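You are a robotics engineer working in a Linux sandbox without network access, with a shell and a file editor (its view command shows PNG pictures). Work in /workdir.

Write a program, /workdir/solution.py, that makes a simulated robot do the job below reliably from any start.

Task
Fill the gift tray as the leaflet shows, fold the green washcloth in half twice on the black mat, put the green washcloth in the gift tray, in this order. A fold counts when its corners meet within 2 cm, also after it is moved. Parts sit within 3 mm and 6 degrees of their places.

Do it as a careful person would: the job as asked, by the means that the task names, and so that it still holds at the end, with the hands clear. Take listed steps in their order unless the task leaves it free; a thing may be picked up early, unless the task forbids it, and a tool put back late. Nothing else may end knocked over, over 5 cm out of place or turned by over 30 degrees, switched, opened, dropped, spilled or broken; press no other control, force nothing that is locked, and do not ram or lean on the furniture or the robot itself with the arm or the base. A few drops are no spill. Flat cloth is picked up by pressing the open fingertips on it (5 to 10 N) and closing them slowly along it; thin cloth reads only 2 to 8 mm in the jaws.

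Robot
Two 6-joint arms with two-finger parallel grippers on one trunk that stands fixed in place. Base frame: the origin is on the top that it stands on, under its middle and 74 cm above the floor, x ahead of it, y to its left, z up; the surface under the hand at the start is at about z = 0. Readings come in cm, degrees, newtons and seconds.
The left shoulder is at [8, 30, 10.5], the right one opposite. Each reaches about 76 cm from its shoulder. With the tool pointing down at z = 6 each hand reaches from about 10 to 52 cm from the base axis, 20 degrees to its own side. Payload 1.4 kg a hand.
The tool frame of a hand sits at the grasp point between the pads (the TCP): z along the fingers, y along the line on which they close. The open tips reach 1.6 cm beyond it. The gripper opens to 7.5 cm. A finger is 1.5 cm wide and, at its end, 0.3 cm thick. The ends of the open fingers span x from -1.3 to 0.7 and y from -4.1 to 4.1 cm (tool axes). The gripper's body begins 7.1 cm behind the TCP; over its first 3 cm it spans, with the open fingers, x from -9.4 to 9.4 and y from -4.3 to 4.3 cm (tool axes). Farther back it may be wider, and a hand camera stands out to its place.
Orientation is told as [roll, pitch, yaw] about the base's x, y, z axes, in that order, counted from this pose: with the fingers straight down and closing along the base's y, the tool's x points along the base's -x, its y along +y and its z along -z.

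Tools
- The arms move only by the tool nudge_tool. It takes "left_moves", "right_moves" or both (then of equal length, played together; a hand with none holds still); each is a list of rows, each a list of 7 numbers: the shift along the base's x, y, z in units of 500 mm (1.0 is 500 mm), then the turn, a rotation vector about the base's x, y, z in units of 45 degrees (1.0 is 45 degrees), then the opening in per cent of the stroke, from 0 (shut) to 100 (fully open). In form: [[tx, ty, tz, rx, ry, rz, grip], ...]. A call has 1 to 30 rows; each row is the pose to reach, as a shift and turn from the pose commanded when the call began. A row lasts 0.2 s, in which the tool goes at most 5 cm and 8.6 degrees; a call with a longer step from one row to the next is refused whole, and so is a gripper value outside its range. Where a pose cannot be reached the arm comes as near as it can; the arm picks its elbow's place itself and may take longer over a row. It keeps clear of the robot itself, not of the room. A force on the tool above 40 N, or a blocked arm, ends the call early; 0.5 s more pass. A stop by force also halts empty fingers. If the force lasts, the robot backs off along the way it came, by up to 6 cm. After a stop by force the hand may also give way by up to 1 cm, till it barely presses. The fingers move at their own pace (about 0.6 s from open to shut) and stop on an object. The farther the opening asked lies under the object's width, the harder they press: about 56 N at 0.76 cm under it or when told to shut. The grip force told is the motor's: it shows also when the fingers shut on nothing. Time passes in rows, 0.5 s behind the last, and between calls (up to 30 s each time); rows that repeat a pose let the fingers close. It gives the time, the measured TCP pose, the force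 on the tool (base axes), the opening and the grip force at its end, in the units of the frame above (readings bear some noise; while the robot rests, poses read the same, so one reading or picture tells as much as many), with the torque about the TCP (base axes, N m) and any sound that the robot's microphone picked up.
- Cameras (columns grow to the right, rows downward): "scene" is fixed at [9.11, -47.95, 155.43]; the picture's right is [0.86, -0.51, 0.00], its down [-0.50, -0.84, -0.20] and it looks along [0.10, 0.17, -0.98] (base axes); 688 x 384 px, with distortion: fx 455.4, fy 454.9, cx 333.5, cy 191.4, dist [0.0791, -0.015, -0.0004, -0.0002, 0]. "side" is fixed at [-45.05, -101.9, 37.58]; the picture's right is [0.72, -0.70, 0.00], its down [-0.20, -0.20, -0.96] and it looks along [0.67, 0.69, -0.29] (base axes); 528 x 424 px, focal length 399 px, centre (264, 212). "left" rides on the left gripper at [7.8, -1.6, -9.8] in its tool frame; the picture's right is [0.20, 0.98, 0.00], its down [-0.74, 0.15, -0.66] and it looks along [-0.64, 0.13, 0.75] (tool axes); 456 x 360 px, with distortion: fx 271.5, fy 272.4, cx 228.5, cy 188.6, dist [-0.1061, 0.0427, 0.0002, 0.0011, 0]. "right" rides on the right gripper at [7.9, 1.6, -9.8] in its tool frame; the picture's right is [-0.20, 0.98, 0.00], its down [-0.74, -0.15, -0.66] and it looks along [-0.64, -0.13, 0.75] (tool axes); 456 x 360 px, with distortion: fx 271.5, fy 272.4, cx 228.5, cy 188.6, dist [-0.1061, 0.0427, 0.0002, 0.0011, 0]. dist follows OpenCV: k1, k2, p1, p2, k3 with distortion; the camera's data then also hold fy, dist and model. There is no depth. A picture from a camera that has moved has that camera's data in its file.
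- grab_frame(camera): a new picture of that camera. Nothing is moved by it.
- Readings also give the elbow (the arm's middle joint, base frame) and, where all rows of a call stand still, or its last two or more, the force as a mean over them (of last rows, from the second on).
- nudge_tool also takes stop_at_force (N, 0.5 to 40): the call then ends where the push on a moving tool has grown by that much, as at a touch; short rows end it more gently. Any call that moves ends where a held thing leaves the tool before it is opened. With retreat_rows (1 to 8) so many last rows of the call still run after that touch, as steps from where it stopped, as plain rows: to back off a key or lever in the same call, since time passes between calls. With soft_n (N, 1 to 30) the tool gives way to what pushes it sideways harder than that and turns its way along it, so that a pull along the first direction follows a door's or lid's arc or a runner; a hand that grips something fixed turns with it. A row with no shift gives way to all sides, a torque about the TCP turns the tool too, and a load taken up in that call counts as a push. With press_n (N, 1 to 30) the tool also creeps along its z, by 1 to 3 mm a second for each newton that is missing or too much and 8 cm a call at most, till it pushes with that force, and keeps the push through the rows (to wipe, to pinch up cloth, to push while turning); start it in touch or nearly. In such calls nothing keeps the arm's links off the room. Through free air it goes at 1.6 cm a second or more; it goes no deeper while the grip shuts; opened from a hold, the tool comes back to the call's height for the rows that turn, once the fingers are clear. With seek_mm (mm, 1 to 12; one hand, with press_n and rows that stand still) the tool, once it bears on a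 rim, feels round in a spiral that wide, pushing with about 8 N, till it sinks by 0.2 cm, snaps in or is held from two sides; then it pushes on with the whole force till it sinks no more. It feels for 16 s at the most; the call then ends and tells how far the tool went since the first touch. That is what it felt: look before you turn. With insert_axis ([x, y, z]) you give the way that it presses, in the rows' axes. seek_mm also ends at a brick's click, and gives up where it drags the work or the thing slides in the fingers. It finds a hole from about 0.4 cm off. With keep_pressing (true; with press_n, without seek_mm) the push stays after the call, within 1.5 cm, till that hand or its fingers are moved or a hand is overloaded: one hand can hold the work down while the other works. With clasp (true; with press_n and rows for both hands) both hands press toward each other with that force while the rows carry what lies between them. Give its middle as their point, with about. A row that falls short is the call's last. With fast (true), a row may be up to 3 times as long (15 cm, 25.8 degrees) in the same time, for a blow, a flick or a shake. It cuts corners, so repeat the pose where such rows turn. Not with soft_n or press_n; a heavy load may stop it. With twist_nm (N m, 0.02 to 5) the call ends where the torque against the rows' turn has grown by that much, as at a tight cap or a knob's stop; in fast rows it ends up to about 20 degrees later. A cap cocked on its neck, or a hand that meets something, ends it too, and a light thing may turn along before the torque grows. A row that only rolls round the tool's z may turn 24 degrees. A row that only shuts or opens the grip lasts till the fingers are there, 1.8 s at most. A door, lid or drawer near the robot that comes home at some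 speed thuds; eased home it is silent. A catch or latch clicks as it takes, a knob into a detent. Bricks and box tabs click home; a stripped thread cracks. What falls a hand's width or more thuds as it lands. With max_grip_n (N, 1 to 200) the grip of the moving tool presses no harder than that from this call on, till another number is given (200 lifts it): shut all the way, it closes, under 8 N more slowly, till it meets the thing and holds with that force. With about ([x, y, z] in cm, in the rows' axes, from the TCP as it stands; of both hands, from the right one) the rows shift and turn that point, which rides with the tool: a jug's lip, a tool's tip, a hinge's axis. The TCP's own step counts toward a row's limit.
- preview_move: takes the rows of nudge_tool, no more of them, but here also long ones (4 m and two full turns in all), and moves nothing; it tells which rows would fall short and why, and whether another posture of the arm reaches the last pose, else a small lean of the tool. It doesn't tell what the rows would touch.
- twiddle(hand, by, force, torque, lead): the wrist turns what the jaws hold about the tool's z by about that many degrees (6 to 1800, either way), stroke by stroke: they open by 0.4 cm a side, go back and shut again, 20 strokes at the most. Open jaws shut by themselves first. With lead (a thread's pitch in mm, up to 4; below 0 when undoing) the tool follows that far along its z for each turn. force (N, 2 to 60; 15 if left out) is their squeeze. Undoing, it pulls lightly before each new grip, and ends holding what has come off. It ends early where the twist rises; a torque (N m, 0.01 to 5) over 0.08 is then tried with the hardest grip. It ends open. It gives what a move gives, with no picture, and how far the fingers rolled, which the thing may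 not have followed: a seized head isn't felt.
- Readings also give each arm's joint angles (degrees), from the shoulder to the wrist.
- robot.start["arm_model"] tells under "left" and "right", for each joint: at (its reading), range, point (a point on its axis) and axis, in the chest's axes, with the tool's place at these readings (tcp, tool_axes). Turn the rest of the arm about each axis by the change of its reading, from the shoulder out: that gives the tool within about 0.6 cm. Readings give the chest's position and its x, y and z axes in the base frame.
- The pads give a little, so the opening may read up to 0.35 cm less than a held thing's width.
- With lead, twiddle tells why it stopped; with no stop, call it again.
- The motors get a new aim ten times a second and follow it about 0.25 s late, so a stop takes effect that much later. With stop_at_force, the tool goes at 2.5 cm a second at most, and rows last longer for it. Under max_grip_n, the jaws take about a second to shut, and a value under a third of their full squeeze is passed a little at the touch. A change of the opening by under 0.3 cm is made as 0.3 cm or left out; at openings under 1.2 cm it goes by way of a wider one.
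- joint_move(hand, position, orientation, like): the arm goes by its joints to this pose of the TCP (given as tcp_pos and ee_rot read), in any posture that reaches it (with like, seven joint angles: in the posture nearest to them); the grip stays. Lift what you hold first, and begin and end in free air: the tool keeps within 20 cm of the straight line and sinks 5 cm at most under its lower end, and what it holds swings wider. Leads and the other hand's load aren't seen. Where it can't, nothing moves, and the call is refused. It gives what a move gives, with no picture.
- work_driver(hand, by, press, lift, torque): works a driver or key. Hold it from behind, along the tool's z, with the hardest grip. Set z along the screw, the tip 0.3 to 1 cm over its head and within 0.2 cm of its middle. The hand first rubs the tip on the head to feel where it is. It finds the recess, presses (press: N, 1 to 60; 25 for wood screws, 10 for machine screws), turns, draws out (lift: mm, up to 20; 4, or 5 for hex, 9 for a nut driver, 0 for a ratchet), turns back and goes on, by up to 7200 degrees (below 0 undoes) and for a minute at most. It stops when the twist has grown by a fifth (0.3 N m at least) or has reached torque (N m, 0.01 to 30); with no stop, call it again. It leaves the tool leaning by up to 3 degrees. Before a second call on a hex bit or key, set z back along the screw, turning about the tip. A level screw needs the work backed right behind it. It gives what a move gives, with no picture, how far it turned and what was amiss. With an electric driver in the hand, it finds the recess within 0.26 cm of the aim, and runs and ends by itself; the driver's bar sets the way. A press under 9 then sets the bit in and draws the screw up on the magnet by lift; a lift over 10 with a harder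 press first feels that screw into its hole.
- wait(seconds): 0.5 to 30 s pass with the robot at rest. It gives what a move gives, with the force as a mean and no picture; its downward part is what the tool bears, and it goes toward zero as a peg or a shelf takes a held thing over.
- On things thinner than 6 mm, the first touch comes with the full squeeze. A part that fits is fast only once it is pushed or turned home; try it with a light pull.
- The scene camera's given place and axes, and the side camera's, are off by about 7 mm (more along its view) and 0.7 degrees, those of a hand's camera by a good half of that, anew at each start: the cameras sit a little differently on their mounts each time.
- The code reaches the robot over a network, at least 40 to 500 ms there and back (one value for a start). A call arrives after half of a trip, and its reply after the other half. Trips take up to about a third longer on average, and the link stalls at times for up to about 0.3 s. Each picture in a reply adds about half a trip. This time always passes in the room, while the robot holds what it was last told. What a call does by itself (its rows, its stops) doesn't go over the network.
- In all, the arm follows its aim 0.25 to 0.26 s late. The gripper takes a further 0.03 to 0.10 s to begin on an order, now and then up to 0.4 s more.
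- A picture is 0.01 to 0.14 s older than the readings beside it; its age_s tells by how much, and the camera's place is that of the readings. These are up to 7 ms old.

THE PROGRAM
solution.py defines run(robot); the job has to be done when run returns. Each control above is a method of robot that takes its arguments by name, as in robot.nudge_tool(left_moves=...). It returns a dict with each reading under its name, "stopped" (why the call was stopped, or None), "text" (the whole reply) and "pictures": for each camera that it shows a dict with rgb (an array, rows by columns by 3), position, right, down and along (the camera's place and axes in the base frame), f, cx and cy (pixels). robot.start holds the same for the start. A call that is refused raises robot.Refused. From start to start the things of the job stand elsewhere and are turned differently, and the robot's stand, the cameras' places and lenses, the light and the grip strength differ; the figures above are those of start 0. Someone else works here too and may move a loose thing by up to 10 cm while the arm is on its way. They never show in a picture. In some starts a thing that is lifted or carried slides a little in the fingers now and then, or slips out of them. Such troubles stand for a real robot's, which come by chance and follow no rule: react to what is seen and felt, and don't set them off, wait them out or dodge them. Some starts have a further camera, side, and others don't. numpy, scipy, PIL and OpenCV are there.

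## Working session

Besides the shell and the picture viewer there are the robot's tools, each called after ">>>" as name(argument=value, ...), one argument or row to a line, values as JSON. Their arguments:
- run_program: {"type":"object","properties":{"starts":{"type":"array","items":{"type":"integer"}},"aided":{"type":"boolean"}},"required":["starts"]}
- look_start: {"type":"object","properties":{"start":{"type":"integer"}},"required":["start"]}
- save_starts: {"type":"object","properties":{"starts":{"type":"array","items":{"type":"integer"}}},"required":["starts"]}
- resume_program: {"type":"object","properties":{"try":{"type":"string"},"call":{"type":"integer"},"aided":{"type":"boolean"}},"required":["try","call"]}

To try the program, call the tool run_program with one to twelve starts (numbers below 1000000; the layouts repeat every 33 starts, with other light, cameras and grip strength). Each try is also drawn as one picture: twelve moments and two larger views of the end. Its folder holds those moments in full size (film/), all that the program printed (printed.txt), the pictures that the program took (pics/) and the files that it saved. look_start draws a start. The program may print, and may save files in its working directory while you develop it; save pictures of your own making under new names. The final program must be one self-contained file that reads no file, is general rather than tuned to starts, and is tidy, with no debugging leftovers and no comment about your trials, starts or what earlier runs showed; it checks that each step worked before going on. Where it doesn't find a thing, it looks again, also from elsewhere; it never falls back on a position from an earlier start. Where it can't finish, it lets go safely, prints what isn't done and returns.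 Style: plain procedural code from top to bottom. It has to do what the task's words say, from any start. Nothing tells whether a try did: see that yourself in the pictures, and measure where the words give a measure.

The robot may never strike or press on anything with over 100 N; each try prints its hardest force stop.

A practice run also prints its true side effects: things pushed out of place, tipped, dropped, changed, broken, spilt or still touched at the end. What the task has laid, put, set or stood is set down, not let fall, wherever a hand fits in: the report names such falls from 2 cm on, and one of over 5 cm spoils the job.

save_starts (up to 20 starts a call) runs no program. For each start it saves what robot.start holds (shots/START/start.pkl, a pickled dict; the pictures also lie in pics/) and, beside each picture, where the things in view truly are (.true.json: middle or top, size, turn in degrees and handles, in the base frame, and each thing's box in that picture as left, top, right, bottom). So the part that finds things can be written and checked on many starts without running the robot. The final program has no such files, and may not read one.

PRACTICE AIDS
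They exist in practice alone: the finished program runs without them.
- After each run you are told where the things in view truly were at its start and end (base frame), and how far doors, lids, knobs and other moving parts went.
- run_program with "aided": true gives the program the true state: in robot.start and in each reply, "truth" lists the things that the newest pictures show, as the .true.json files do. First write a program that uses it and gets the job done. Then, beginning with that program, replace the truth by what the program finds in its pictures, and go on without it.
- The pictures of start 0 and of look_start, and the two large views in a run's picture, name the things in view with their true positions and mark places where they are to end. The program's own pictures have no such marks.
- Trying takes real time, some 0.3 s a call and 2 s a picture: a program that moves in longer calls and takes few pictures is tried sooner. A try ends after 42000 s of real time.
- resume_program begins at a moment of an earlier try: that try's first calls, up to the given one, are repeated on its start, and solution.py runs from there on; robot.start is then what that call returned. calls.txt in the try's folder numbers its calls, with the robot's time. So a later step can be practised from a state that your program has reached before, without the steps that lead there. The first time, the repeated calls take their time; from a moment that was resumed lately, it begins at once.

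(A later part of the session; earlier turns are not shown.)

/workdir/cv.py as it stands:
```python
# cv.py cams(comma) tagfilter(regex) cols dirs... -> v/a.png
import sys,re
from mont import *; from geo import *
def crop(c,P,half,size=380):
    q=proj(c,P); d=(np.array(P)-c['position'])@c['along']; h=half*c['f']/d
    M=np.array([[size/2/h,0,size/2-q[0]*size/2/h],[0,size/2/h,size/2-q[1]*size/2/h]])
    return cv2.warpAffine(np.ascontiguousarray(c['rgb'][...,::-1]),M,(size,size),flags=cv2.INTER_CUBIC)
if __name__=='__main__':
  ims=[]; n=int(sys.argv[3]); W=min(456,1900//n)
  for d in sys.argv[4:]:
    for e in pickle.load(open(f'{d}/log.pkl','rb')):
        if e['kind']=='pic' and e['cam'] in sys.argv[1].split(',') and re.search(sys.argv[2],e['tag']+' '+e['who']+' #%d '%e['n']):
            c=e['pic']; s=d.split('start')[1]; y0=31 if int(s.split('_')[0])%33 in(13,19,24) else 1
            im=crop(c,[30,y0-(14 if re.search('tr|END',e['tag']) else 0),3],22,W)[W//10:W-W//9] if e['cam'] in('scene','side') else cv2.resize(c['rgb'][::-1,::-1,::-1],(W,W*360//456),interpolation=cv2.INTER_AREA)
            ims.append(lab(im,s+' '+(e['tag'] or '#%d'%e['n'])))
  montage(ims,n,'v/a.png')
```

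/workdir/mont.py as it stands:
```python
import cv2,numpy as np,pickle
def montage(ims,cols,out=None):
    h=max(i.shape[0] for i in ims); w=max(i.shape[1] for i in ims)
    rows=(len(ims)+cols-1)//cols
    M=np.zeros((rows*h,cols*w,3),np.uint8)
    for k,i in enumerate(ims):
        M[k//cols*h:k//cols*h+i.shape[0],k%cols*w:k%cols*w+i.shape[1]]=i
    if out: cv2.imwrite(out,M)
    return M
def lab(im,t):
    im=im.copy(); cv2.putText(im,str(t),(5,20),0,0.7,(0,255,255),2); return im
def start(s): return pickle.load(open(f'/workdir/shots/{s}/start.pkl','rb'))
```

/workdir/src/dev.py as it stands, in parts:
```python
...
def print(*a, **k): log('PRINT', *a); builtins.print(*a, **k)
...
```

>>> run_program(
  starts=[0,1,2,4,5,6,7,8,9,10,11,12],
  aided=true,
)

```text
start 0: the program ran to its end; ended at 88 s after 56 calls; force stops 0; side effects: none; picture: runs/009_start0/film.png
truly, at the start (base frame, cm): votive glass middle [7.7, -47.7, 1.8], turned 134.0 degrees; pink votive candle middle [33.8, -69.8, 3.4], turned -14.0 degrees; votive glass middle [26.7, -51.7, 1.8], turned -12.0 degrees; cream votive candle middle [0.6, -60.6, 3.4], turned -79.0 degrees; votive glass middle [47.1, -71.1, 1.8], turned 94.0 degrees; purple votive candle middle [42.2, -52.3, 3.4], turned -54.0 degrees; votive glass middle [55.6, -55.0, 1.8], turned 164.0 degrees; blue votive candle middle [17.2, -70.5, 3.4], turned 107.0 degrees; green washcloth middle [29.9, 1.4, 0.6], its own corners [[14.9, 15.6, 0.6], [15.6, -12.5, 0.6], [44.0, -12.3, 0.6], [43.3, 15.8, 0.6]], 100% lying open; black mat top [29.8, 1.5, 0.3], turned -90.0 degrees; gift tray top [28.8, -28.4, 0.6], turned -90.0 degrees; probe thermometer middle [9.4, -80.0, 0.9], turned 0.0 degrees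; jar lid middle [12.2, -88.8, 8.4], turned -150.0 degrees; candle jar middle [12.2, -88.8, 4.5], turned -150.0 degrees; gift tray middle [28.8, -32.0, 1.4], turned -90.0 degrees; copper tray middle [9.5, -89.5, 0.7], turned -88.0 degrees
truly, at the end (base frame, cm): votive glass middle [7.7, -47.7, 1.8], turned 134.0 degrees; pink votive candle middle [33.8, -69.8, 3.4], turned -14.0 degrees; votive glass middle [26.7, -51.7, 1.8], turned -12.0 degrees; cream votive candle middle [0.6, -60.6, 3.4], turned -79.0 degrees; votive glass middle [47.1, -71.1, 1.8], turned 94.0 degrees; purple votive candle middle [42.2, -52.3, 3.4], turned -54.0 degrees; votive glass middle [55.6, -55.0, 1.8], turned 164.0 degrees; blue votive candle middle [17.2, -70.5, 3.4], turned 107.0 degrees; green washcloth middle [28.2, -29.7, 2.1], its own corners [[22.2, -33.9, 5.1], [22.4, -35.0, 1.7], [21.5, -35.7, 2.0], [22.2, -35.6, 3.3]], 27% lying open; black mat top [29.8, 1.5, 0.3], turned -90.0 degrees; gift tray top [28.8, -28.4, 0.6], turned -90.0 degrees; gift tray middle [28.8, -32.0, 1.4], turned -90.0 degrees; leaflet middle [56.3, -24.7, 13.3], turned -91.0 degrees

start 1: the program ran to its end; ended at 88 s after 56 calls; force stops 0; side effects: none; picture: runs/009_start1/film.png
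truly, at the start (base frame, cm): votive glass middle [18.6, -61.1, 1.8], turned -178.0 degrees; pink votive candle middle [31.1, -53.9, 3.4], turned 78.0 degrees; votive glass middle [23.5, -53.9, 1.8], turned -2.0 degrees; cream votive candle middle [37.6, -67.9, 3.4], turned 59.0 degrees; votive glass middle [4.7, -63.2, 1.8], turned 134.0 degrees; purple votive candle middle [21.5, -70.1, 3.4], turned 135.0 degrees; votive glass middle [49.9, -67.6, 1.8], turned 126.0 degrees; blue votive candle middle [44.4, -54.1, 3.4], turned 150.0 degrees; green washcloth middle [29.9, 1.4, 0.6], its own corners [[14.9, 15.6, 0.6], [15.6, -12.5, 0.6], [44.0, -12.3, 0.6], [43.3, 15.8, 0.6]], 100% lying open; black mat top [29.8, 1.5, 0.3], turned -90.0 degrees; gift tray top [28.8, -28.4, 0.6], turned -90.0 degrees; probe thermometer middle [9.4, -80.0, 0.9], turned 0.0 degrees; jar lid middle [12.2, -88.8, 8.4], turned -150.0 degrees; candle jar middle [12.2, -88.8, 4.5], turned -150.0 degrees; copper tray middle [9.5, -89.5, 0.7], turned -88.0 degrees; plastic beaker middle [4.9, -90.0, 3.5], turned -58.0 degrees
truly, at the end (base frame, cm): votive glass middle [18.6, -61.1, 1.8], turned -178.0 degrees; pink votive candle middle [31.1, -53.9, 3.4], turned 78.0 degrees; votive glass middle [23.5, -53.9, 1.8], turned -2.0 degrees; cream votive candle middle [37.6, -67.9, 3.4], turned 59.0 degrees; votive glass middle [4.7, -63.2, 1.8], turned 134.0 degrees; purple votive candle middle [21.5, -70.1, 3.4], turned 135.0 degrees; votive glass middle [49.9, -67.6, 1.8], turned 126.0 degrees; blue votive candle middle [44.4, -54.1, 3.4], turned 150.0 degrees; green washcloth middle [27.7, -30.0, 1.8], its own corners [[22.9, -35.0, 3.4], [20.0, -36.3, 0.9], [20.0, -36.9, 1.3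], [22.6, -36.5, 2.1]], 30% lying open; black mat top [29.8, 1.5, 0.3], turned -90.0 degrees; gift tray top [28.8, -28.4, 0.6], turned -90.0 degrees; gift tray middle [28.8, -32.0, 1.4], turned -90.0 degrees; leaflet middle [56.7, -25.0, 13.3], turned -90.0 degrees

start 2: the program ran to its end; ended at 90 s after 56 calls; force stops 0; side effects: none; picture: runs/009_start2/film.png
truly, at the start (base frame, cm): votive glass middle [9.1, -58.2, 1.8], turned 98.0 degrees; pink votive candle middle [1.6, -66.6, 3.4], turned 9.0 degrees; votive glass middle [25.5, -62.6, 1.8], turned -44.0 degrees; cream votive candle middle [17.4, -52.9, 3.4], turned 138.0 degrees; votive glass middle [48.6, -56.4, 1.8], turned -52.0 degrees; purple votive candle middle [42.6, -66.8, 3.4], turned -61.0 degrees; votive glass middle [38.4, -51.4, 1.8], turned 173.0 degrees; blue votive candle middle [29.7, -54.4, 3.4], turned 44.0 degrees; green washcloth middle [29.9, 1.4, 0.6], its own corners [[14.9, 15.6, 0.6], [15.6, -12.5, 0.6], [44.0, -12.3, 0.6], [43.3, 15.8, 0.6]], 100% lying open; black mat top [29.8, 1.5, 0.3], turned -90.0 degrees; gift tray top [28.8, -28.4, 0.6], turned -90.0 degrees; probe thermometer middle [9.4, -80.0, 0.9], turned 0.0 degrees; jar lid middle [12.2, -88.8, 8.4], turned -150.0 degrees; candle jar middle [12.2, -88.8, 4.5], turned -150.0 degrees; copper tray middle [9.5, -89.5, 0.7], turned -88.0 degrees; plastic beaker middle [4.9, -90.0, 3.5], turned -58.0 degrees
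truly, at the end (base frame, cm): votive glass middle [9.1, -58.2, 1.8], turned 98.0 degrees; pink votive candle middle [1.6, -66.6, 3.4], turned 9.0 degrees; votive glass middle [25.5, -62.6, 1.8], turned -44.0 degrees; cream votive candle middle [17.4, -52.9, 3.4], turned 138.0 degrees; votive glass middle [48.6, -56.4, 1.8], turned -52.0 degrees; purple votive candle middle [42.6, -66.8, 3.4], turned -61.0 degrees; votive glass middle [38.4, -51.4, 1.8], turned 173.0 degrees; blue votive candle middle [29.7, -54.4, 3.4], turned 44.0 degrees; green washcloth middle [29.1, -29.2, 1.8], its own corners [[20.8, -32.2, 2.8], [20.4, -36.4, 0.9], [23.2, -35.2, 1.5], [23.9, -35.2, 2.2]], 31% lying open; black mat top [29.8, 1.5, 0.3], turned -90.0 degrees; gift tray top [28.8, -28.4, 0.6], turned -90.0 degrees; gift tray middle [28.8, -32.0, 1.4], turned -90.0 degrees; leaflet middle [56.7, -25.0, 13.3], turned -90.0 degrees

start 4: the program ran to its end; ended at 106 s after 57 calls; force stops 1, the hardest at 40 N; side effects: none; picture: runs/009_start4/film.png
truly, at the start (base frame, cm): votive glass middle [38.4, -58.1, 1.8], turned 178.0 degrees; pink votive candle middle [18.3, -58.5, 3.4], turned -116.0 degrees; votive glass middle [27.6, -54.5, 1.8], turned 91.0 degrees; cream votive candle middle [10.5, -67.3, 3.4], turned 68.0 degrees; votive glass middle [32.3, -68.3, 1.8], turned -134.0 degrees; purple votive candle middle [0.5, -45.8, 3.4], turned 48.0 degrees; votive glass middle [49.9, -64.0, 1.8], turned 133.0 degrees; blue votive candle middle [46.8, -55.6, 3.4], turned -12.0 degrees; green washcloth middle [29.9, 1.4, 0.6], its own corners [[14.9, 15.6, 0.6], [15.6, -12.5, 0.6], [44.0, -12.3, 0.6], [43.3, 15.8, 0.6]], 100% lying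 open; black mat top [29.8, 1.5, 0.3], turned -90.0 degrees; gift tray top [28.8, -28.4, 0.6], turned -90.0 degrees; probe thermometer middle [9.4, -80.0, 0.9], turned 0.0 degrees; jar lid middle [12.2, -88.8, 8.4], turned -150.0 degrees; candle jar middle [12.2, -88.8, 4.5], turned -150.0 degrees; gift tray middle [28.8, -32.0, 1.4], turned -90.0 degrees; copper tray middle [9.5, -89.5, 0.7], turned -88.0 degrees
truly, at the end (base frame, cm): votive glass middle [38.4, -58.1, 1.8], turned 178.0 degrees; pink votive candle middle [18.3, -58.5, 3.4], turned -116.0 degrees; votive glass middle [27.6, -54.5, 1.8], turned 91.0 degrees; cream votive candle middle [10.5, -67.3, 3.4], turned 68.0 degrees; votive glass middle [32.3, -68.3, 1.8], turned -134.0 degrees; purple votive candle middle [0.5, -45.8, 3.4], turned 48.0 degrees; votive glass middle [49.9, -64.0, 1.8], turned 133.0 degrees; blue votive candle middle [46.8, -55.6, 3.4], turned -12.0 degrees; green washcloth middle [29.0, -27.0, 1.8], its own corners [[23.8, -31.9, 3.3], [21.9, -33.4, 0.9], [21.2, -33.8, 1.6], [23.0, -33.7, 2.2]], 30% lying open; black mat top [29.8, 1.5, 0.3], turned -90.0 degrees; gift tray top [28.8, -28.4, 0.6], turned -90.0 degrees; gift tray middle [28.8, -32.0, 1.4], turned -90.0 degrees; leaflet middle [56.7, -25.0, 13.3], turned -90.0 degrees

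start 5: the program ran to its end; ended at 94 s after 56 calls; force stops 0; side effects: none; picture: runs/009_start5/film.png
truly, at the start (base frame, cm): votive glass middle [11.6, -52.6, 1.8], turned 13.0 degrees; pink votive candle middle [46.2, -62.8, 3.4], turned 101.0 degrees; votive glass middle [7.1, -68.6, 1.8], turned 125.0 degrees; cream votive candle middle [4.0, -57.5, 3.4], turned -178.0 degrees; votive glass middle [36.8, -61.2, 1.8], turned -93.0 degrees; purple votive candle middle [43.3, -51.9, 3.4], turned -59.0 degrees; votive glass middle [28.4, -51.6, 1.8], turned -54.0 degrees; blue votive candle middle [36.7, -68.7, 3.4], turned -7.0 degrees; green washcloth middle [29.9, 1.4, 0.6], its own corners [[14.9, 15.6, 0.6], [15.6, -12.5, 0.6], [44.0, -12.3, 0.6], [43.3, 15.8, 0.6]], 100% lying open; black mat top [29.8, 1.5, 0.3], turned -90.0 degrees; gift tray top [28.8, -28.4, 0.6], turned -90.0 degrees; probe thermometer middle [9.4, -80.0, 0.9], turned 0.0 degrees; jar lid middle [12.2, -88.8, 8.4], turned -150.0 degrees; candle jar middle [12.2, -88.8, 4.5], turned -150.0 degrees; copper tray middle [9.5, -89.5, 0.7], turned -88.0 degrees; plastic beaker middle [4.9, -90.0, 3.5], turned -58.0 degrees
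truly, at the end (base frame, cm): votive glass middle [11.6, -52.6, 1.8], turned 13.0 degrees; pink votive candle middle [46.2, -62.8, 3.4], turned 101.0 degrees; votive glass middle [7.1, -68.6, 1.8], turned 125.0 degrees; cream votive candle middle [4.0, -57.5, 3.4], turned -178.0 degrees; votive glass middle [36.8, -61.2, 1.8], turned -93.0 degrees; purple votive candle middle [43.3, -51.9, 3.4], turned -59.0 degrees; votive glass middle [28.4, -51.6, 1.8], turned -54.0 degrees; blue votive candle middle [36.7, -68.7, 3.4], turned -7.0 degrees; green washcloth middle [29.0, -29.1, 2.1], its own corners [[22.2, -34.2, 3.4], [24.0, -34.7, 0.9], [21.9, -35.2, 0.9], [22.9, -35.5, 2.1]], 27% lying open; black mat top [29.8, 1.5, 0.3], turned -90.0 degrees; gift tray top [28.8, -28.4, 0.6], turned -90.0 degrees; gift tray middle [28.8, -32.0, 1.4], turned -90.0 degrees; leaflet middle [56.7, -25.0, 13.3], turned -90.0 degrees

start 6: the program ran to its end; ended at 88 s after 56 calls; force stops 0; side effects: none; picture: runs/009_start6/film.png
truly, at the start (base frame, cm): votive glass middle [4.0, -52.3, 1.8], turned -139.0 degrees; pink votive candle middle [17.9, -57.4, 3.4], turned 171.0 degrees; votive glass middle [14.0, -69.7, 1.8], turned -167.0 degrees; cream votive candle middle [30.6, -65.8, 3.4], turned -22.0 degrees; votive glass middle [45.8, -52.8, 1.8], turned 134.0 degrees; purple votive candle middle [41.5, -61.1, 3.4], turned -179.0 degrees; votive glass middle [59.2, -58.8, 1.8], turned 82.0 degrees; blue votive candle middle [33.8, -53.7, 3.4], turned 147.0 degrees; green washcloth middle [29.9, 1.4, 0.6], its own corners [[14.9, 15.6, 0.6], [15.6, -12.5, 0.6], [44.0, -12.3, 0.6], [43.3, 15.8, 0.6]], 100% lying open; black mat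 top [29.8, 1.5, 0.3], turned -90.0 degrees; gift tray top [28.8, -28.4, 0.6], turned -90.0 degrees; probe thermometer middle [9.4, -80.0, 0.9], turned 0.0 degrees; jar lid middle [12.2, -88.8, 8.4], turned -150.0 degrees; candle jar middle [12.2, -88.8, 4.5], turned -150.0 degrees; copper tray middle [9.5, -89.5, 0.7], turned -88.0 degrees; plastic beaker middle [4.9, -90.0, 3.5], turned -58.0 degrees
truly, at the end (base frame, cm): votive glass middle [4.0, -52.3, 1.8], turned -139.0 degrees; pink votive candle middle [17.9, -57.4, 3.4], turned 171.0 degrees; votive glass middle [14.0, -69.7, 1.8], turned -167.0 degrees; cream votive candle middle [30.6, -65.8, 3.4], turned -22.0 degrees; votive glass middle [45.8, -52.8, 1.8], turned 134.0 degrees; purple votive candle middle [41.5, -61.1, 3.4], turned -179.0 degrees; votive glass middle [59.2, -58.8, 1.8], turned 82.0 degrees; blue votive candle middle [33.8, -53.7, 3.4], turned 147.0 degrees; green washcloth middle [27.9, -29.1, 2.0], its own corners [[22.0, -34.0, 4.0], [22.7, -35.1, 1.6], [21.5, -35.7, 2.0], [22.5, -35.8, 3.3]], 28% lying open; black mat top [29.8, 1.5, 0.3], turned -90.0 degrees; gift tray top [28.8, -28.4, 0.6], turned -90.0 degrees; gift tray middle [28.8, -32.0, 1.4], turned -90.0 degrees; leaflet middle [56.4, -25.6, 13.3], turned -91.0 degrees

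start 7: the program ran to its end; ended at 94 s after 55 calls; force stops 0; side effects: none; picture: runs/009_start7/film.png
truly, at the start (base frame, cm): votive glass middle [7.6, -49.4, 1.8], turned 15.0 degrees; pink votive candle middle [24.3, -59.5, 3.4], turned -118.0 degrees; votive glass middle [12.1, -61.0, 1.8], turned 4.0 degrees; cream votive candle middle [12.7, -69.1, 3.4], turned -143.0 degrees; votive glass middle [36.8, -55.9, 1.8], turned 22.0 degrees; purple votive candle middle [45.4, -64.7, 3.4], turned 74.0 degrees; votive glass middle [44.8, -55.3, 1.8], turned 179.0 degrees; blue votive candle middle [32.1, -69.5, 3.4], turned -28.0 degrees; green washcloth middle [29.9, 1.4, 0.6], its own corners [[14.9, 15.6, 0.6], [15.6, -12.5, 0.6], [44.0, -12.3, 0.6], [43.3, 15.8, 0.6]], 100% lying open; black mat top [29.8, 1.5, 0.3], turned -90.0 degrees; gift tray top [28.8, -28.4, 0.6], turned -90.0 degrees; probe thermometer middle [9.4, -80.0, 0.9], turned 0.0 degrees; jar lid middle [12.2, -88.8, 8.4], turned -150.0 degrees; candle jar middle [12.2, -88.8, 4.5], turned -150.0 degrees; copper tray middle [9.5, -89.5, 0.7], turned -88.0 degrees; plastic beaker middle [4.9, -90.0, 3.5], turned -58.0 degrees
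truly, at the end (base frame, cm): votive glass middle [7.6, -49.4, 1.8], turned 15.0 degrees; pink votive candle middle [24.3, -59.5, 3.4], turned -118.0 degrees; votive glass middle [12.1, -61.0, 1.8], turned 4.0 degrees; cream votive candle middle [12.7, -69.1, 3.4], turned -143.0 degrees; votive glass middle [36.8, -55.9, 1.8], turned 22.0 degrees; purple votive candle middle [45.4, -64.7, 3.4], turned 74.0 degrees; votive glass middle [44.8, -55.3, 1.8], turned 179.0 degrees; blue votive candle middle [32.1, -69.5, 3.4], turned -28.0 degrees; green washcloth middle [28.8, -27.0, 1.9], its own corners [[21.8, -33.4, 3.2], [22.9, -32.2, 0.9], [22.4, -33.4, 1.3], [23.1, -35.3, 1.3]], 28% lying open; black mat top [29.8, 1.5, 0.3], turned -90.0 degrees; gift tray top [28.8, -28.4, 0.6], turned -90.0 degrees; gift tray middle [28.8, -32.0, 1.4], turned -90.0 degrees; leaflet middle [56.7, -25.0, 13.3], turned -90.0 degrees

start 8: the program ran to its end; ended at 91 s after 56 calls; force stops 0; side effects: none; picture: runs/009_start8/film.png
truly, at the start (base frame, cm): votive glass middle [23.3, -69.3, 1.8], turned -24.0 degrees; pink votive candle middle [9.8, -55.6, 3.4], turned 87.0 degrees; votive glass middle [25.9, -51.5, 1.8], turned 64.0 degrees; cream votive candle middle [0.4, -43.3, 3.4], turned 121.0 degrees; votive glass middle [1.1, -61.5, 1.8], turned 84.0 degrees; purple votive candle middle [34.1, -51.8, 3.4], turned 17.0 degrees; votive glass middle [48.1, -71.1, 1.8], turned 167.0 degrees; blue votive candle middle [41.9, -56.6, 3.4], turned -45.0 degrees; green washcloth middle [29.9, 1.4, 0.6], its own corners [[14.9, 15.6, 0.6], [15.6, -12.5, 0.6], [44.0, -12.3, 0.6], [43.3, 15.8, 0.6]], 100% lying open; black mat top [29.8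, 1.5, 0.3], turned -90.0 degrees; gift tray top [28.8, -28.4, 0.6], turned -90.0 degrees; probe thermometer middle [9.4, -80.0, 0.9], turned 0.0 degrees; jar lid middle [12.2, -88.8, 8.4], turned -150.0 degrees; candle jar middle [12.2, -88.8, 4.5], turned -150.0 degrees; gift tray middle [28.8, -32.0, 1.4], turned -90.0 degrees; copper tray middle [9.5, -89.5, 0.7], turned -88.0 degrees
truly, at the end (base frame, cm): votive glass middle [23.3, -69.3, 1.8], turned -24.0 degrees; pink votive candle middle [9.8, -55.6, 3.4], turned 87.0 degrees; votive glass middle [25.9, -51.5, 1.8], turned 64.0 degrees; cream votive candle middle [0.4, -43.3, 3.4], turned 121.0 degrees; votive glass middle [1.1, -61.5, 1.8], turned 84.0 degrees; purple votive candle middle [34.1, -51.8, 3.4], turned 17.0 degrees; votive glass middle [48.1, -71.1, 1.8], turned 167.0 degrees; blue votive candle middle [41.9, -56.6, 3.4], turned -45.0 degrees; green washcloth middle [23.8, -29.8, 3.1], its own corners [[21.4, -31.2, 1.2], [24.9, -28.4, 0.8], [25.4, -31.0, 0.9], [22.7, -33.0, 0.9]], 20% lying open; black mat top [29.8, 1.5, 0.3], turned -90.0 degrees; gift tray top [28.8, -28.4, 0.6], turned -90.0 degrees; gift tray middle [28.8, -32.0, 1.4], turned -90.0 degrees; leaflet middle [56.7, -25.0, 13.3], turned -90.0 degrees

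start 9: the program ran to its end; ended at 85 s after 55 calls; force stops 0; side effects: none; picture: runs/009_start9/film.png
truly, at the start (base frame, cm): votive glass middle [5.9, -63.2, 1.8], turned -97.0 degrees; pink votive candle middle [30.2, -59.1, 3.4], turned -178.0 degrees; votive glass middle [33.0, -66.5, 1.8], turned -140.0 degrees; cream votive candle middle [4.7, -43.1, 3.4], turned -55.0 degrees; votive glass middle [2.0, -52.2, 1.8], turned 96.0 degrees; purple votive candle middle [40.8, -68.4, 3.4], turned -91.0 degrees; votive glass middle [45.3, -53.0, 1.8], turned 72.0 degrees; blue votive candle middle [17.1, -56.5, 3.4], turned 179.0 degrees; green washcloth middle [29.9, 1.4, 0.6], its own corners [[14.9, 15.6, 0.6], [15.6, -12.5, 0.6], [44.0, -12.3, 0.6], [43.3, 15.8, 0.6]], 100% lying open; black mat top [29.8, 1.5, 0.3], turned -90.0 degrees; gift tray top [28.8, -28.4, 0.6], turned -90.0 degrees; gift tray middle [28.8, -32.0, 1.4], turned -90.0 degrees; leaflet middle [56.7, -25.0, 13.3], turned -90.0 degrees; candle lid middle [72.8, -39.0, 8.2], turned 110.0 degrees; finished candle middle [72.8, -39.0, 4.3], turned 110.0 degrees; waxed wick middle [72.0, -55.9, 6.5], turned 90.0 degrees
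truly, at the end (base frame, cm): votive glass middle [5.9, -63.2, 1.8], turned -97.0 degrees; pink votive candle middle [30.2, -59.1, 3.4], turned -178.0 degrees; votive glass middle [33.0, -66.5, 1.8], turned -140.0 degrees; cream votive candle middle [4.7, -43.1, 3.4], turned -55.0 degrees; votive glass middle [2.0, -52.2, 1.8], turned 96.0 degrees; purple votive candle middle [40.8, -68.4, 3.4], turned -91.0 degrees; votive glass middle [45.3, -53.0, 1.8], turned 72.0 degrees; blue votive candle middle [17.1, -56.5, 3.4], turned 179.0 degrees; green washcloth middle [28.0, -29.5, 1.8], its own corners [[21.9, -34.1, 3.4], [21.2, -36.6, 0.9], [20.9, -36.9, 1.4], [22.1, -35.9, 2.2]], 29% lying open; black mat top [29.8, 1.5, 0.3], turned -90.0 degrees; gift tray top [28.8, -28.4, 0.6], turned -90.0 degrees; gift tray middle [28.8, -32.0, 1.4], turned -90.0 degrees; leaflet middle [56.7, -25.0, 13.3], turned -90.0 degrees

start 10: the program ran to its end; ended at 98 s after 57 calls; force stops 1, the hardest at 40 N; side effects: none; picture: runs/009_start10/film.png
truly, at the start (base frame, cm): votive glass middle [20.8, -64.0, 1.8], turned 147.0 degrees; pink votive candle middle [41.6, -61.8, 3.4], turned -100.0 degrees; votive glass middle [16.6, -54.9, 1.8], turned -114.0 degrees; cream votive candle middle [6.9, -48.9, 3.4], turned 20.0 degrees; votive glass middle [30.2, -51.2, 1.8], turned -49.0 degrees; purple votive candle middle [63.3, -56.8, 3.4], turned 91.0 degrees; votive glass middle [47.2, -53.3, 1.8], turned -33.0 degrees; blue votive candle middle [32.9, -65.4, 3.4], turned 155.0 degrees; green washcloth middle [29.9, 1.4, 0.6], its own corners [[14.9, 15.6, 0.6], [15.6, -12.5, 0.6], [44.0, -12.3, 0.6], [43.3, 15.8, 0.6]], 100%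 lying open; black mat top [29.8, 1.5, 0.3], turned -90.0 degrees; gift tray top [28.8, -28.4, 0.6], turned -90.0 degrees; probe thermometer middle [9.4, -80.0, 0.9], turned 0.0 degrees; jar lid middle [12.2, -88.8, 8.4], turned -150.0 degrees; candle jar middle [12.2, -88.8, 4.5], turned -150.0 degrees; copper tray middle [9.5, -89.5, 0.7], turned -88.0 degrees; plastic beaker middle [4.9, -90.0, 3.5], turned -58.0 degrees
truly, at the end (base frame, cm): votive glass middle [20.8, -64.0, 1.8], turned 147.0 degrees; pink votive candle middle [41.6, -61.8, 3.4], turned -100.0 degrees; votive glass middle [16.6, -54.9, 1.8], turned -114.0 degrees; cream votive candle middle [6.9, -48.9, 3.4], turned 20.0 degrees; votive glass middle [30.2, -51.2, 1.8], turned -49.0 degrees; purple votive candle middle [63.3, -56.8, 3.4], turned 91.0 degrees; votive glass middle [47.2, -53.3, 1.8], turned -33.0 degrees; blue votive candle middle [32.9, -65.4, 3.4], turned 155.0 degrees; green washcloth middle [28.8, -28.5, 2.0], its own corners [[23.0, -34.8, 3.5], [23.4, -34.5, 0.9], [22.4, -35.9, 1.5], [22.6, -35.0, 2.0]], 27% lying open; black mat top [29.8, 1.5, 0.3], turned -90.0 degrees; gift tray top [28.8, -28.4, 0.6], turned -90.0 degrees; gift tray middle [28.8, -32.0, 1.4], turned -90.0 degrees; leaflet middle [56.7, -25.0, 13.3], turned -90.0 degrees

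start 11: the program ran to its end; ended at 95 s after 55 calls; force stops 0; side effects: none; picture: runs/009_start11/film.png
truly, at the start (base frame, cm): votive glass middle [45.0, -70.2, 1.8], turned -4.0 degrees; pink votive candle middle [39.4, -58.7, 3.4], turned -59.0 degrees; votive glass middle [5.5, -47.8, 1.8], turned -130.0 degrees; cream votive candle middle [37.5, -51.3, 3.4], turned 83.0 degrees; votive glass middle [15.1, -52.8, 1.8], turned -149.0 degrees; purple votive candle middle [30.7, -61.0, 3.4], turned 167.0 degrees; votive glass middle [28.1, -71.2, 1.8], turned -75.0 degrees; blue votive candle middle [11.9, -64.5, 3.4], turned 26.0 degrees; green washcloth middle [30.2, 0.7, 0.6], its own corners [[14.9, 14.6, 0.6], [16.2, -13.5, 0.6], [44.6, -12.7, 0.6], [43.3, 15.4, 0.6]], 100% lying open; black mat top [29.8, 1.5, 0.3], turned -90.0 degrees; gift tray top [28.8, -28.4, 0.6], turned -90.0 degrees; probe thermometer middle [9.4, -80.0, 0.9], turned 0.0 degrees; jar lid middle [12.2, -88.8, 8.4], turned -150.0 degrees; candle jar middle [12.2, -88.8, 4.5], turned -150.0 degrees; gift tray middle [28.8, -32.0, 1.4], turned -90.0 degrees; copper tray middle [9.5, -89.5, 0.7], turned -88.0 degrees
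truly, at the end (base frame, cm): votive glass middle [45.0, -70.2, 1.8], turned -4.0 degrees; pink votive candle middle [39.4, -58.7, 3.4], turned -59.0 degrees; votive glass middle [5.5, -47.8, 1.8], turned -130.0 degrees; cream votive candle middle [37.5, -51.3, 3.4], turned 83.0 degrees; purple votive candle middle [30.7, -61.0, 3.4], turned 167.0 degrees; votive glass middle [28.1, -71.2, 1.8], turned -75.0 degrees; blue votive candle middle [11.9, -64.5, 3.4], turned 26.0 degrees; green washcloth middle [28.5, -28.1, 2.4], its own corners [[21.8, -34.7, 2.1], [22.7, -30.3, 0.9], [21.9, -32.5, 0.9], [22.9, -36.1, 0.9]], 25% lying open; black mat top [29.8, 1.5, 0.3], turned -90.0 degrees; gift tray top [28.8, -28.4, 0.6], turned -90.0 degrees; gift tray middle [28.8, -32.0, 1.4], turned -90.0 degrees; leaflet middle [56.7, -25.0, 13.3], turned -90.0 degrees

start 12: the program ran to its end; ended at 84 s after 56 calls; force stops 0; side effects: none; picture: runs/009_start12/film.png
truly, at the start (base frame, cm): votive glass middle [33.2, -68.7, 1.8], turned 73.0 degrees; pink votive candle middle [35.1, -57.0, 3.4], turned 92.0 degrees; votive glass middle [9.2, -55.7, 1.8], turned -161.0 degrees; cream votive candle middle [10.8, -66.2, 3.4], turned -68.0 degrees; votive glass middle [52.0, -59.1, 1.8], turned -170.0 degrees; purple votive candle middle [57.1, -51.0, 3.4], turned -74.0 degrees; votive glass middle [43.8, -52.1, 1.8], turned 131.0 degrees; blue votive candle middle [18.9, -55.1, 3.4], turned 35.0 degrees; green washcloth middle [29.9, 1.4, 0.6], its own corners [[14.9, 15.6, 0.6], [15.6, -12.5, 0.6], [44.0, -12.3, 0.6], [43.3, 15.8, 0.6]], 100% lying open; black mat top [29.8, 1.5, 0.3], turned -90.0 degrees; gift tray top [28.8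, -28.4, 0.6], turned -90.0 degrees; probe thermometer middle [9.4, -80.0, 0.9], turned 0.0 degrees; jar lid middle [12.2, -88.8, 8.4], turned -150.0 degrees; candle jar middle [12.2, -88.8, 4.5], turned -150.0 degrees; copper tray middle [9.5, -89.5, 0.7], turned -88.0 degrees; plastic beaker middle [4.9, -90.0, 3.5], turned -58.0 degrees
truly, at the end (base frame, cm): votive glass middle [33.2, -68.7, 1.8], turned 73.0 degrees; pink votive candle middle [35.1, -57.0, 3.4], turned 92.0 degrees; votive glass middle [9.2, -55.7, 1.8], turned -161.0 degrees; cream votive candle middle [10.8, -66.2, 3.4], turned -68.0 degrees; votive glass middle [52.0, -59.1, 1.8], turned -170.0 degrees; purple votive candle middle [57.1, -51.0, 3.4], turned -74.0 degrees; votive glass middle [43.8, -52.1, 1.8], turned 131.0 degrees; blue votive candle middle [18.9, -55.1, 3.4], turned 35.0 degrees; green washcloth middle [27.3, -29.3, 2.0], its own corners [[22.5, -34.3, 4.3], [20.5, -35.1, 0.9], [20.6, -35.9, 2.0], [22.4, -36.3, 2.8]], 28% lying open; black mat top [29.8, 1.5, 0.3], turned -90.0 degrees; gift tray top [28.8, -28.4, 0.6], turned -90.0 degrees; gift tray middle [28.8, -32.0, 1.4], turned -90.0 degrees; leaflet middle [56.7, -25.0, 13.3], turned -90.0 degrees
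```

```bash
cd /workdir
cat > cs.py <<'E'
import sys,re,numpy as np
for d in sys.argv[1:]:
    print(d.split('/')[-1][4:],end=' ')
    for l in open(d+'/out.txt'):
        m=re.match(r'CLOTH (start|F1|F2|END|\w+ mid) (\[\[.*?\]\]) top (\S+) open (\S+)',l)
        if m:
            c=np.array(eval(m[2])); D=np.linalg.norm(c[:,None]-c,axis=2); D2=np.linalg.norm(c[:,None,:2]-c[:,:2],axis=2); f=lambda v:'(%.1f %.1f)'%tuple(v[:2])
            if m[1]=='start': c0=c
            elif m[1]=='F1': print('F1',f(c[3]-c[0]),f(c[2]-c[1]),'drag',f((c-c0)[:2].mean(0)),end=' '); c0=c
            elif m[1] in('F2','END'): print('\n  ',m[1],f(c[2]-c[1]),f(c[3]-c[1]),f(c[0]-c[1]),'z',*c[[1,2,3,0],2],'max %.1f/%.1f'%(D2.max(),D.max()),'top',m[3],end=' ')
        elif l.startswith('pinched'): print('g',*re.findall(r'\]\), (\S+)\)',l),end=' ')
        elif 'Error' in l: print(l)
    print()
E
python3 cs.py $(ls -dv runs/009_start*); python3 cv.py right 'F2|tr pinch|tr land|END' 8 runs/009_start{0,1,2,4,5,6,9,10}
```

```text
start0 g 0.34 0.35 F1 (0.1 -0.7) (-0.5 -0.3) drag (0.3 -0.0) g 0.81 
   F2 (-0.6 -0.3) (-0.1 -0.4) (0.0 0.6) z 0.6 1.2 1.7 2.9 max 1.1/2.4 top 4.4 g 0.9 
   END (-0.9 -0.7) (-0.2 -0.6) (-0.2 1.1) z 1.7 2.0 3.3 5.1 max 1.9/3.7 top 5.1 
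start1 g 0.35 0.37 F1 (-0.4 -0.6) (-0.3 -0.2) drag (0.5 -0.0) g 0.76 
   F2 (-0.6 0.2) (-0.5 0.0) (0.4 0.9) z 0.6 1.2 1.7 3.1 max 1.3/2.7 top 4.2 g 0.92 
   END (0.0 -0.6) (2.6 -0.2) (2.9 1.3) z 0.9 1.3 2.1 3.4 max 3.5/4.1 top 3.8 
start2 g 0.25 0.28 F1 (3.2 1.2) (3.1 1.8) drag (0.7 0.2) g 0.78 
   F2 (3.0 1.8) (1.9 0.6) (-1.2 3.4) z 0.6 1.2 1.6 1.3 max 4.5/4.5 top 4.7 g 0.81 
   END (2.8 1.2) (3.5 1.2) (0.4 4.2) z 0.9 1.5 2.2 2.8 max 4.3/4.6 top 4.4 
start4 g 0.34 0.36 F1 (-0.5 -0.5) (-1.1 -0.2) drag (0.5 0.0) g 0.86 
   F2 (-1.1 0.3) (-1.0 0.0) (-0.3 1.2) z 0.6 0.9 1.5 2.7 max 1.4/2.4 top 4.4 g 0.88 
   END (-0.7 -0.4) (1.1 -0.3) (1.9 1.5) z 0.9 1.6 2.2 3.3 max 3.2/3.6 top 4.6 
start5 g 0.59 0.54 F1 (0.2 -0.7) (-0.3 -0.4) drag (0.2 -0.0) g 0.85 
   F2 (-0.6 0.1) (-0.1 -0.6) (-0.2 0.9) z 0.6 1.1 1.6 3.0 max 1.5/2.6 top 4.2 g 0.86 
   END (-2.1 -0.5) (-1.1 -0.8) (-1.8 0.5) z 0.9 0.9 2.1 3.4 max 2.2/3.1 top 4.3 
start6 g 0.35 0.36 F1 (0.0 -0.5) (-0.6 -0.3) drag (0.5 0.0) g 1.01 
   F2 (-0.7 0.3) (-0.4 -0.1) (-0.1 1.6) z 0.6 1.3 1.8 2.8 max 1.7/2.7 top 4.4 g 0.82 
   END (-1.2 -0.6) (-0.2 -0.7) (-0.7 1.1) z 1.6 2.0 3.3 4.0 max 1.9/2.7 top 4.0 
start7 g 0.63 0.38 F1 (-0.2 -0.7) (0.1 -0.4) drag (0.2 -0.0) g 0.84 
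   F2 (-0.1 -0.3) (-0.2 -0.5) (0.5 0.6) z 0.6 1.2 1.7 3.1 max 1.3/2.6 top 4.2 g 1.29 
   END (-0.5 -1.2) (0.2 -3.1) (-1.1 -1.2) z 0.9 1.3 1.3 3.2 max 3.1/3.1 top 3.8 
start8 g 0.53 0.53 F1 (-0.3 -0.9) (0.2 -0.3) drag (0.7 0.0) g 0.74 
   F2 (-0.2 0.1) (-0.2 -0.7) (0.3 0.8) z 0.6 1.2 1.7 2.8 max 1.6/2.4 top 3.9 g 0.87 
   END (0.5 -2.6) (-2.2 -4.6) (-3.5 -2.8) z 0.8 0.9 0.9 1.2 max 5.1/5.1 top 7.7 
start9 g 0.5 0.35 F1 (0.1 -0.5) (-0.5 -0.2) drag (0.3 0.0) g 1.02 
   F2 (-0.5 0.0) (-0.1 -0.1) (0.1 1.4) z 0.6 1.3 1.9 2.9 max 1.5/2.7 top 4.3 g 1.07 
   END (-0.3 -0.3) (0.9 0.7) (0.7 2.5) z 0.9 1.4 2.2 3.4 max 3.0/3.6 top 4.4 
start10 g 0.34 0.67 F1 (-0.2 -1.0) (0.3 -0.5) drag (0.9 -0.0) g 0.87 
   F2 (0.1 -0.6) (0.1 0.0) (0.9 0.2) z 0.6 1.3 1.8 2.8 max 1.1/2.4 top 4.0 g 0.76 
   END (-1.0 -1.4) (-0.8 -0.5) (-0.4 -0.3) z 0.9 1.5 2.0 3.5 max 1.7/2.6 top 4.0 
start11 g 0.34 0.5 F1 (0.2 -0.8) (0.6 -0.3) drag (0.4 0.0) g 0.8 
   F2 (0.3 -0.2) (0.3 -0.5) (0.6 0.5) z 0.6 1.1 1.8 3.2 max 1.0/2.7 top 4.0 g 1.16 
   END (-0.8 -2.2) (0.2 -5.8) (-0.9 -4.4) z 0.9 0.9 0.9 2.1 max 5.8/5.8 top 5.3 
start12 g 0.35 0.36 F1 (-0.7 -0.7) (0.1 -0.3) drag (0.7 -0.0) g 1.06 
   F2 (-0.2 0.3) (0.0 -0.7) (0.5 0.9) z 0.6 1.2 1.8 2.9 max 1.7/2.5 top 4.0 g 0.87 
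   END (0.1 -0.8) (1.9 -1.2) (2.0 0.8) z 0.9 2.0 2.8 4.3 max 2.5/4.0 top 4.3 
```

View /workdir/v/a.png

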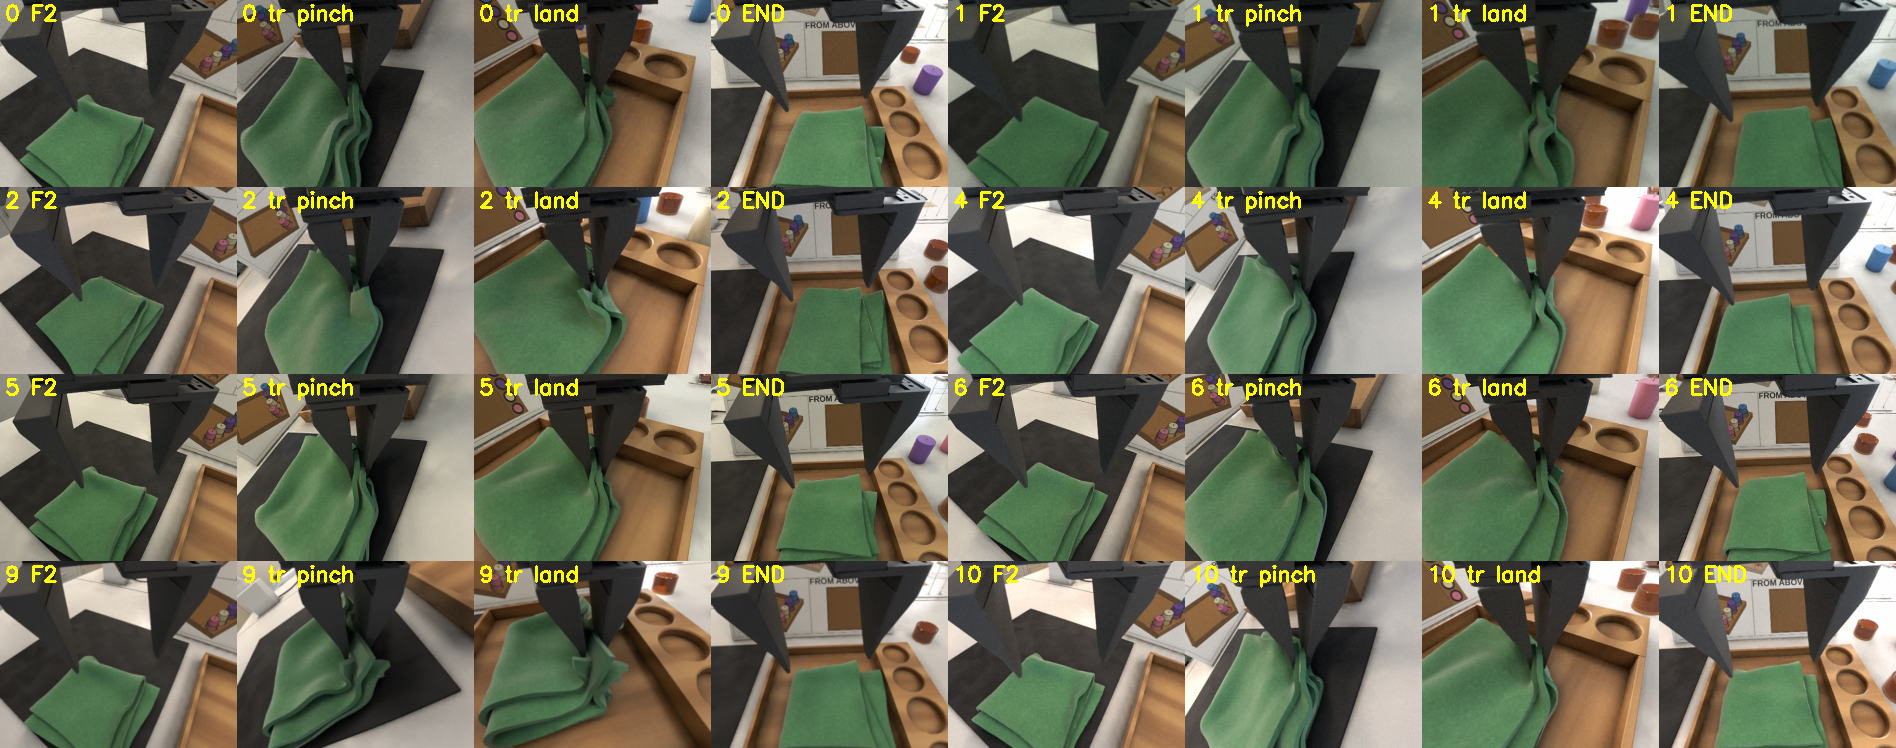

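```bash
cd /workdir && for s in 0 1 4 5 10 12; do echo "-- $s"; grep -E "^CLOTH (F1|F2|tr|END)|pinched tr" runs/009_start$s/out.txt | sed -E 's/ top.*//; s/CLOTH //; s/, /,/g'; done; python3 cv.py right 'tr pinch|tr mid|tr land|END' 4 runs/009_start{1,0,10}
```

```text
-- 0
F1 [[15.1,15.6,0.6],[16.0,-12.6,0.6],[15.5,-12.9,1.6],[15.2,14.9,1.9]]
F2 [[16.0,-12.0,2.9],[16.0,-12.6,0.6],[15.4,-12.9,1.2],[15.9,-13.0,1.7]]
pinched tr (array([3.64,4.18,1.31]),0.9)
tr pinch [[18.5,-9.0,4.0],[19.2,-9.1,1.5],[18.9,-9.3,2.2],[18.9,-9.7,2.9]]
tr mid [[31.7,-25.3,22.7],[32.1,-26.1,20.3],[31.9,-26.0,21.2],[32.0,-26.2,21.9]]
tr land [[24.6,-32.5,5.4],[24.7,-33.2,3.0],[24.6,-33.2,3.8],[24.8,-33.4,4.5]]
END [[22.2,-33.9,5.1],[22.4,-35.0,1.7],[21.5,-35.7,2.0],[22.2,-35.6,3.3]]
-- 1
F1 [[15.3,15.6,0.6],[16.2,-12.6,0.6],[15.9,-12.8,1.5],[14.9,15.0,1.9]]
F2 [[16.6,-11.7,3.1],[16.2,-12.6,0.6],[15.6,-12.4,1.2],[15.7,-12.6,1.7]]
pinched tr (array([3.69,3.9 ,1.24]),0.92)
tr pinch [[18.7,-9.2,3.8],[19.4,-9.1,1.1],[18.8,-8.9,1.7],[18.8,-9.3,2.4]]
tr mid [[32.1,-25.3,23.0],[32.6,-26.1,20.4],[32.0,-25.7,21.0],[32.0,-25.8,21.8]]
tr land [[25.1,-32.8,5.0],[25.1,-33.5,2.4],[24.7,-33.1,3.1],[24.8,-33.3,3.9]]
END [[22.9,-35.0,3.4],[20.0,-36.3,0.9],[20.0,-36.9,1.3],[22.6,-36.5,2.1]]
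-- 4
F1 [[15.6,15.7,0.6],[15.9,-12.5,0.6],[14.8,-12.7,1.5],[15.1,15.2,1.9]]
F2 [[15.6,-11.3,2.7],[15.9,-12.5,0.6],[14.8,-12.2,0.9],[14.9,-12.5,1.5]]
pinched tr (array([3.01,3.48,1.1 ]),0.88)
tr pinch [[17.3,-9.6,3.0],[18.3,-9.9,1.3],[17.4,-9.3,1.6],[17.3,-9.8,2.2]]
tr mid [[34.5,-21.0,23.9],[35.1,-22.0,22.5],[34.3,-21.2,22.8],[34.4,-21.5,23.5]]
tr land [[26.2,-29.8,4.7],[26.5,-30.8,3.2],[25.8,-30.1,3.6],[26.0,-30.3,4.3]]
END [[23.8,-31.9,3.3],[21.9,-33.4,0.9],[21.2,-33.8,1.6],[23.0,-33.7,2.2]]
-- 5
F1 [[15.1,15.6,0.6],[15.9,-12.6,0.6],[15.6,-13.0,1.5],[15.3,14.9,2.0]]
F2 [[15.7,-11.6,3.0],[15.9,-12.5,0.6],[15.3,-12.4,1.1],[15.8,-13.1,1.6]]
pinched tr (array([3.85,4.5 ,1.12]),0.86)
tr pinch [[18.3,-9.4,4.5],[19.3,-9.0,1.1],[18.7,-8.7,1.6],[19.2,-9.6,2.1]]
tr mid [[32.3,-25.2,23.3],[33.0,-25.9,20.0],[32.5,-25.5,20.5],[32.9,-26.1,21.4]]
tr land [[25.6,-32.4,5.8],[25.7,-33.1,2.5],[25.3,-32.7,3.0],[25.9,-33.3,3.8]]
END [[22.2,-34.2,3.4],[24.0,-34.7,0.9],[21.9,-35.2,0.9],[22.9,-35.5,2.1]]
-- 10
F1 [[15.6,15.6,0.6],[16.6,-12.6,0.6],[16.9,-13.1,1.4],[15.4,14.6,1.9]]
F2 [[17.5,-12.3,2.8],[16.6,-12.5,0.6],[16.7,-13.1,1.3],[16.7,-12.5,1.8]]
pinched tr (array([2.9 ,3.28,1.15]),0.76)
tr pinch [[18.9,-10.6,3.5],[19.2,-9.5,1.3],[19.4,-10.3,2.0],[18.6,-10.5,3.0]]
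tr mid [[32.9,-25.2,23.2],[32.8,-25.2,20.8],[33.0,-25.6,21.7],[32.4,-25.2,23.0]]
tr land [[25.3,-33.1,4.8],[24.6,-33.0,2.6],[25.0,-33.5,3.4],[24.7,-33.1,4.8]]
END [[23.0,-34.8,3.5],[23.4,-34.5,0.9],[22.4,-35.9,1.5],[22.6,-35.0,2.0]]
-- 12
F1 [[15.5,15.6,0.6],[16.3,-12.6,0.6],[16.4,-12.9,1.6],[14.8,14.9,1.8]]
F2 [[16.8,-11.7,2.9],[16.3,-12.6,0.6],[16.1,-12.3,1.2],[16.3,-13.3,1.8]]
pinched tr (array([3.89,4.1 ,0.97]),0.87)
tr pinch [[19.5,-9.6,3.6],[19.7,-8.9,1.1],[19.2,-9.0,2.1],[19.9,-10.0,2.4]]
tr mid [[32.3,-25.1,22.3],[32.2,-25.3,19.9],[31.9,-25.1,20.9],[32.6,-26.0,21.4]]
tr land [[25.2,-32.6,5.1],[24.6,-32.7,2.7],[24.5,-32.5,3.8],[25.3,-33.4,4.2]]
END [[22.5,-34.3,4.3],[20.5,-35.1,0.9],[20.6,-35.9,2.0],[22.4,-36.3,2.8]]
```

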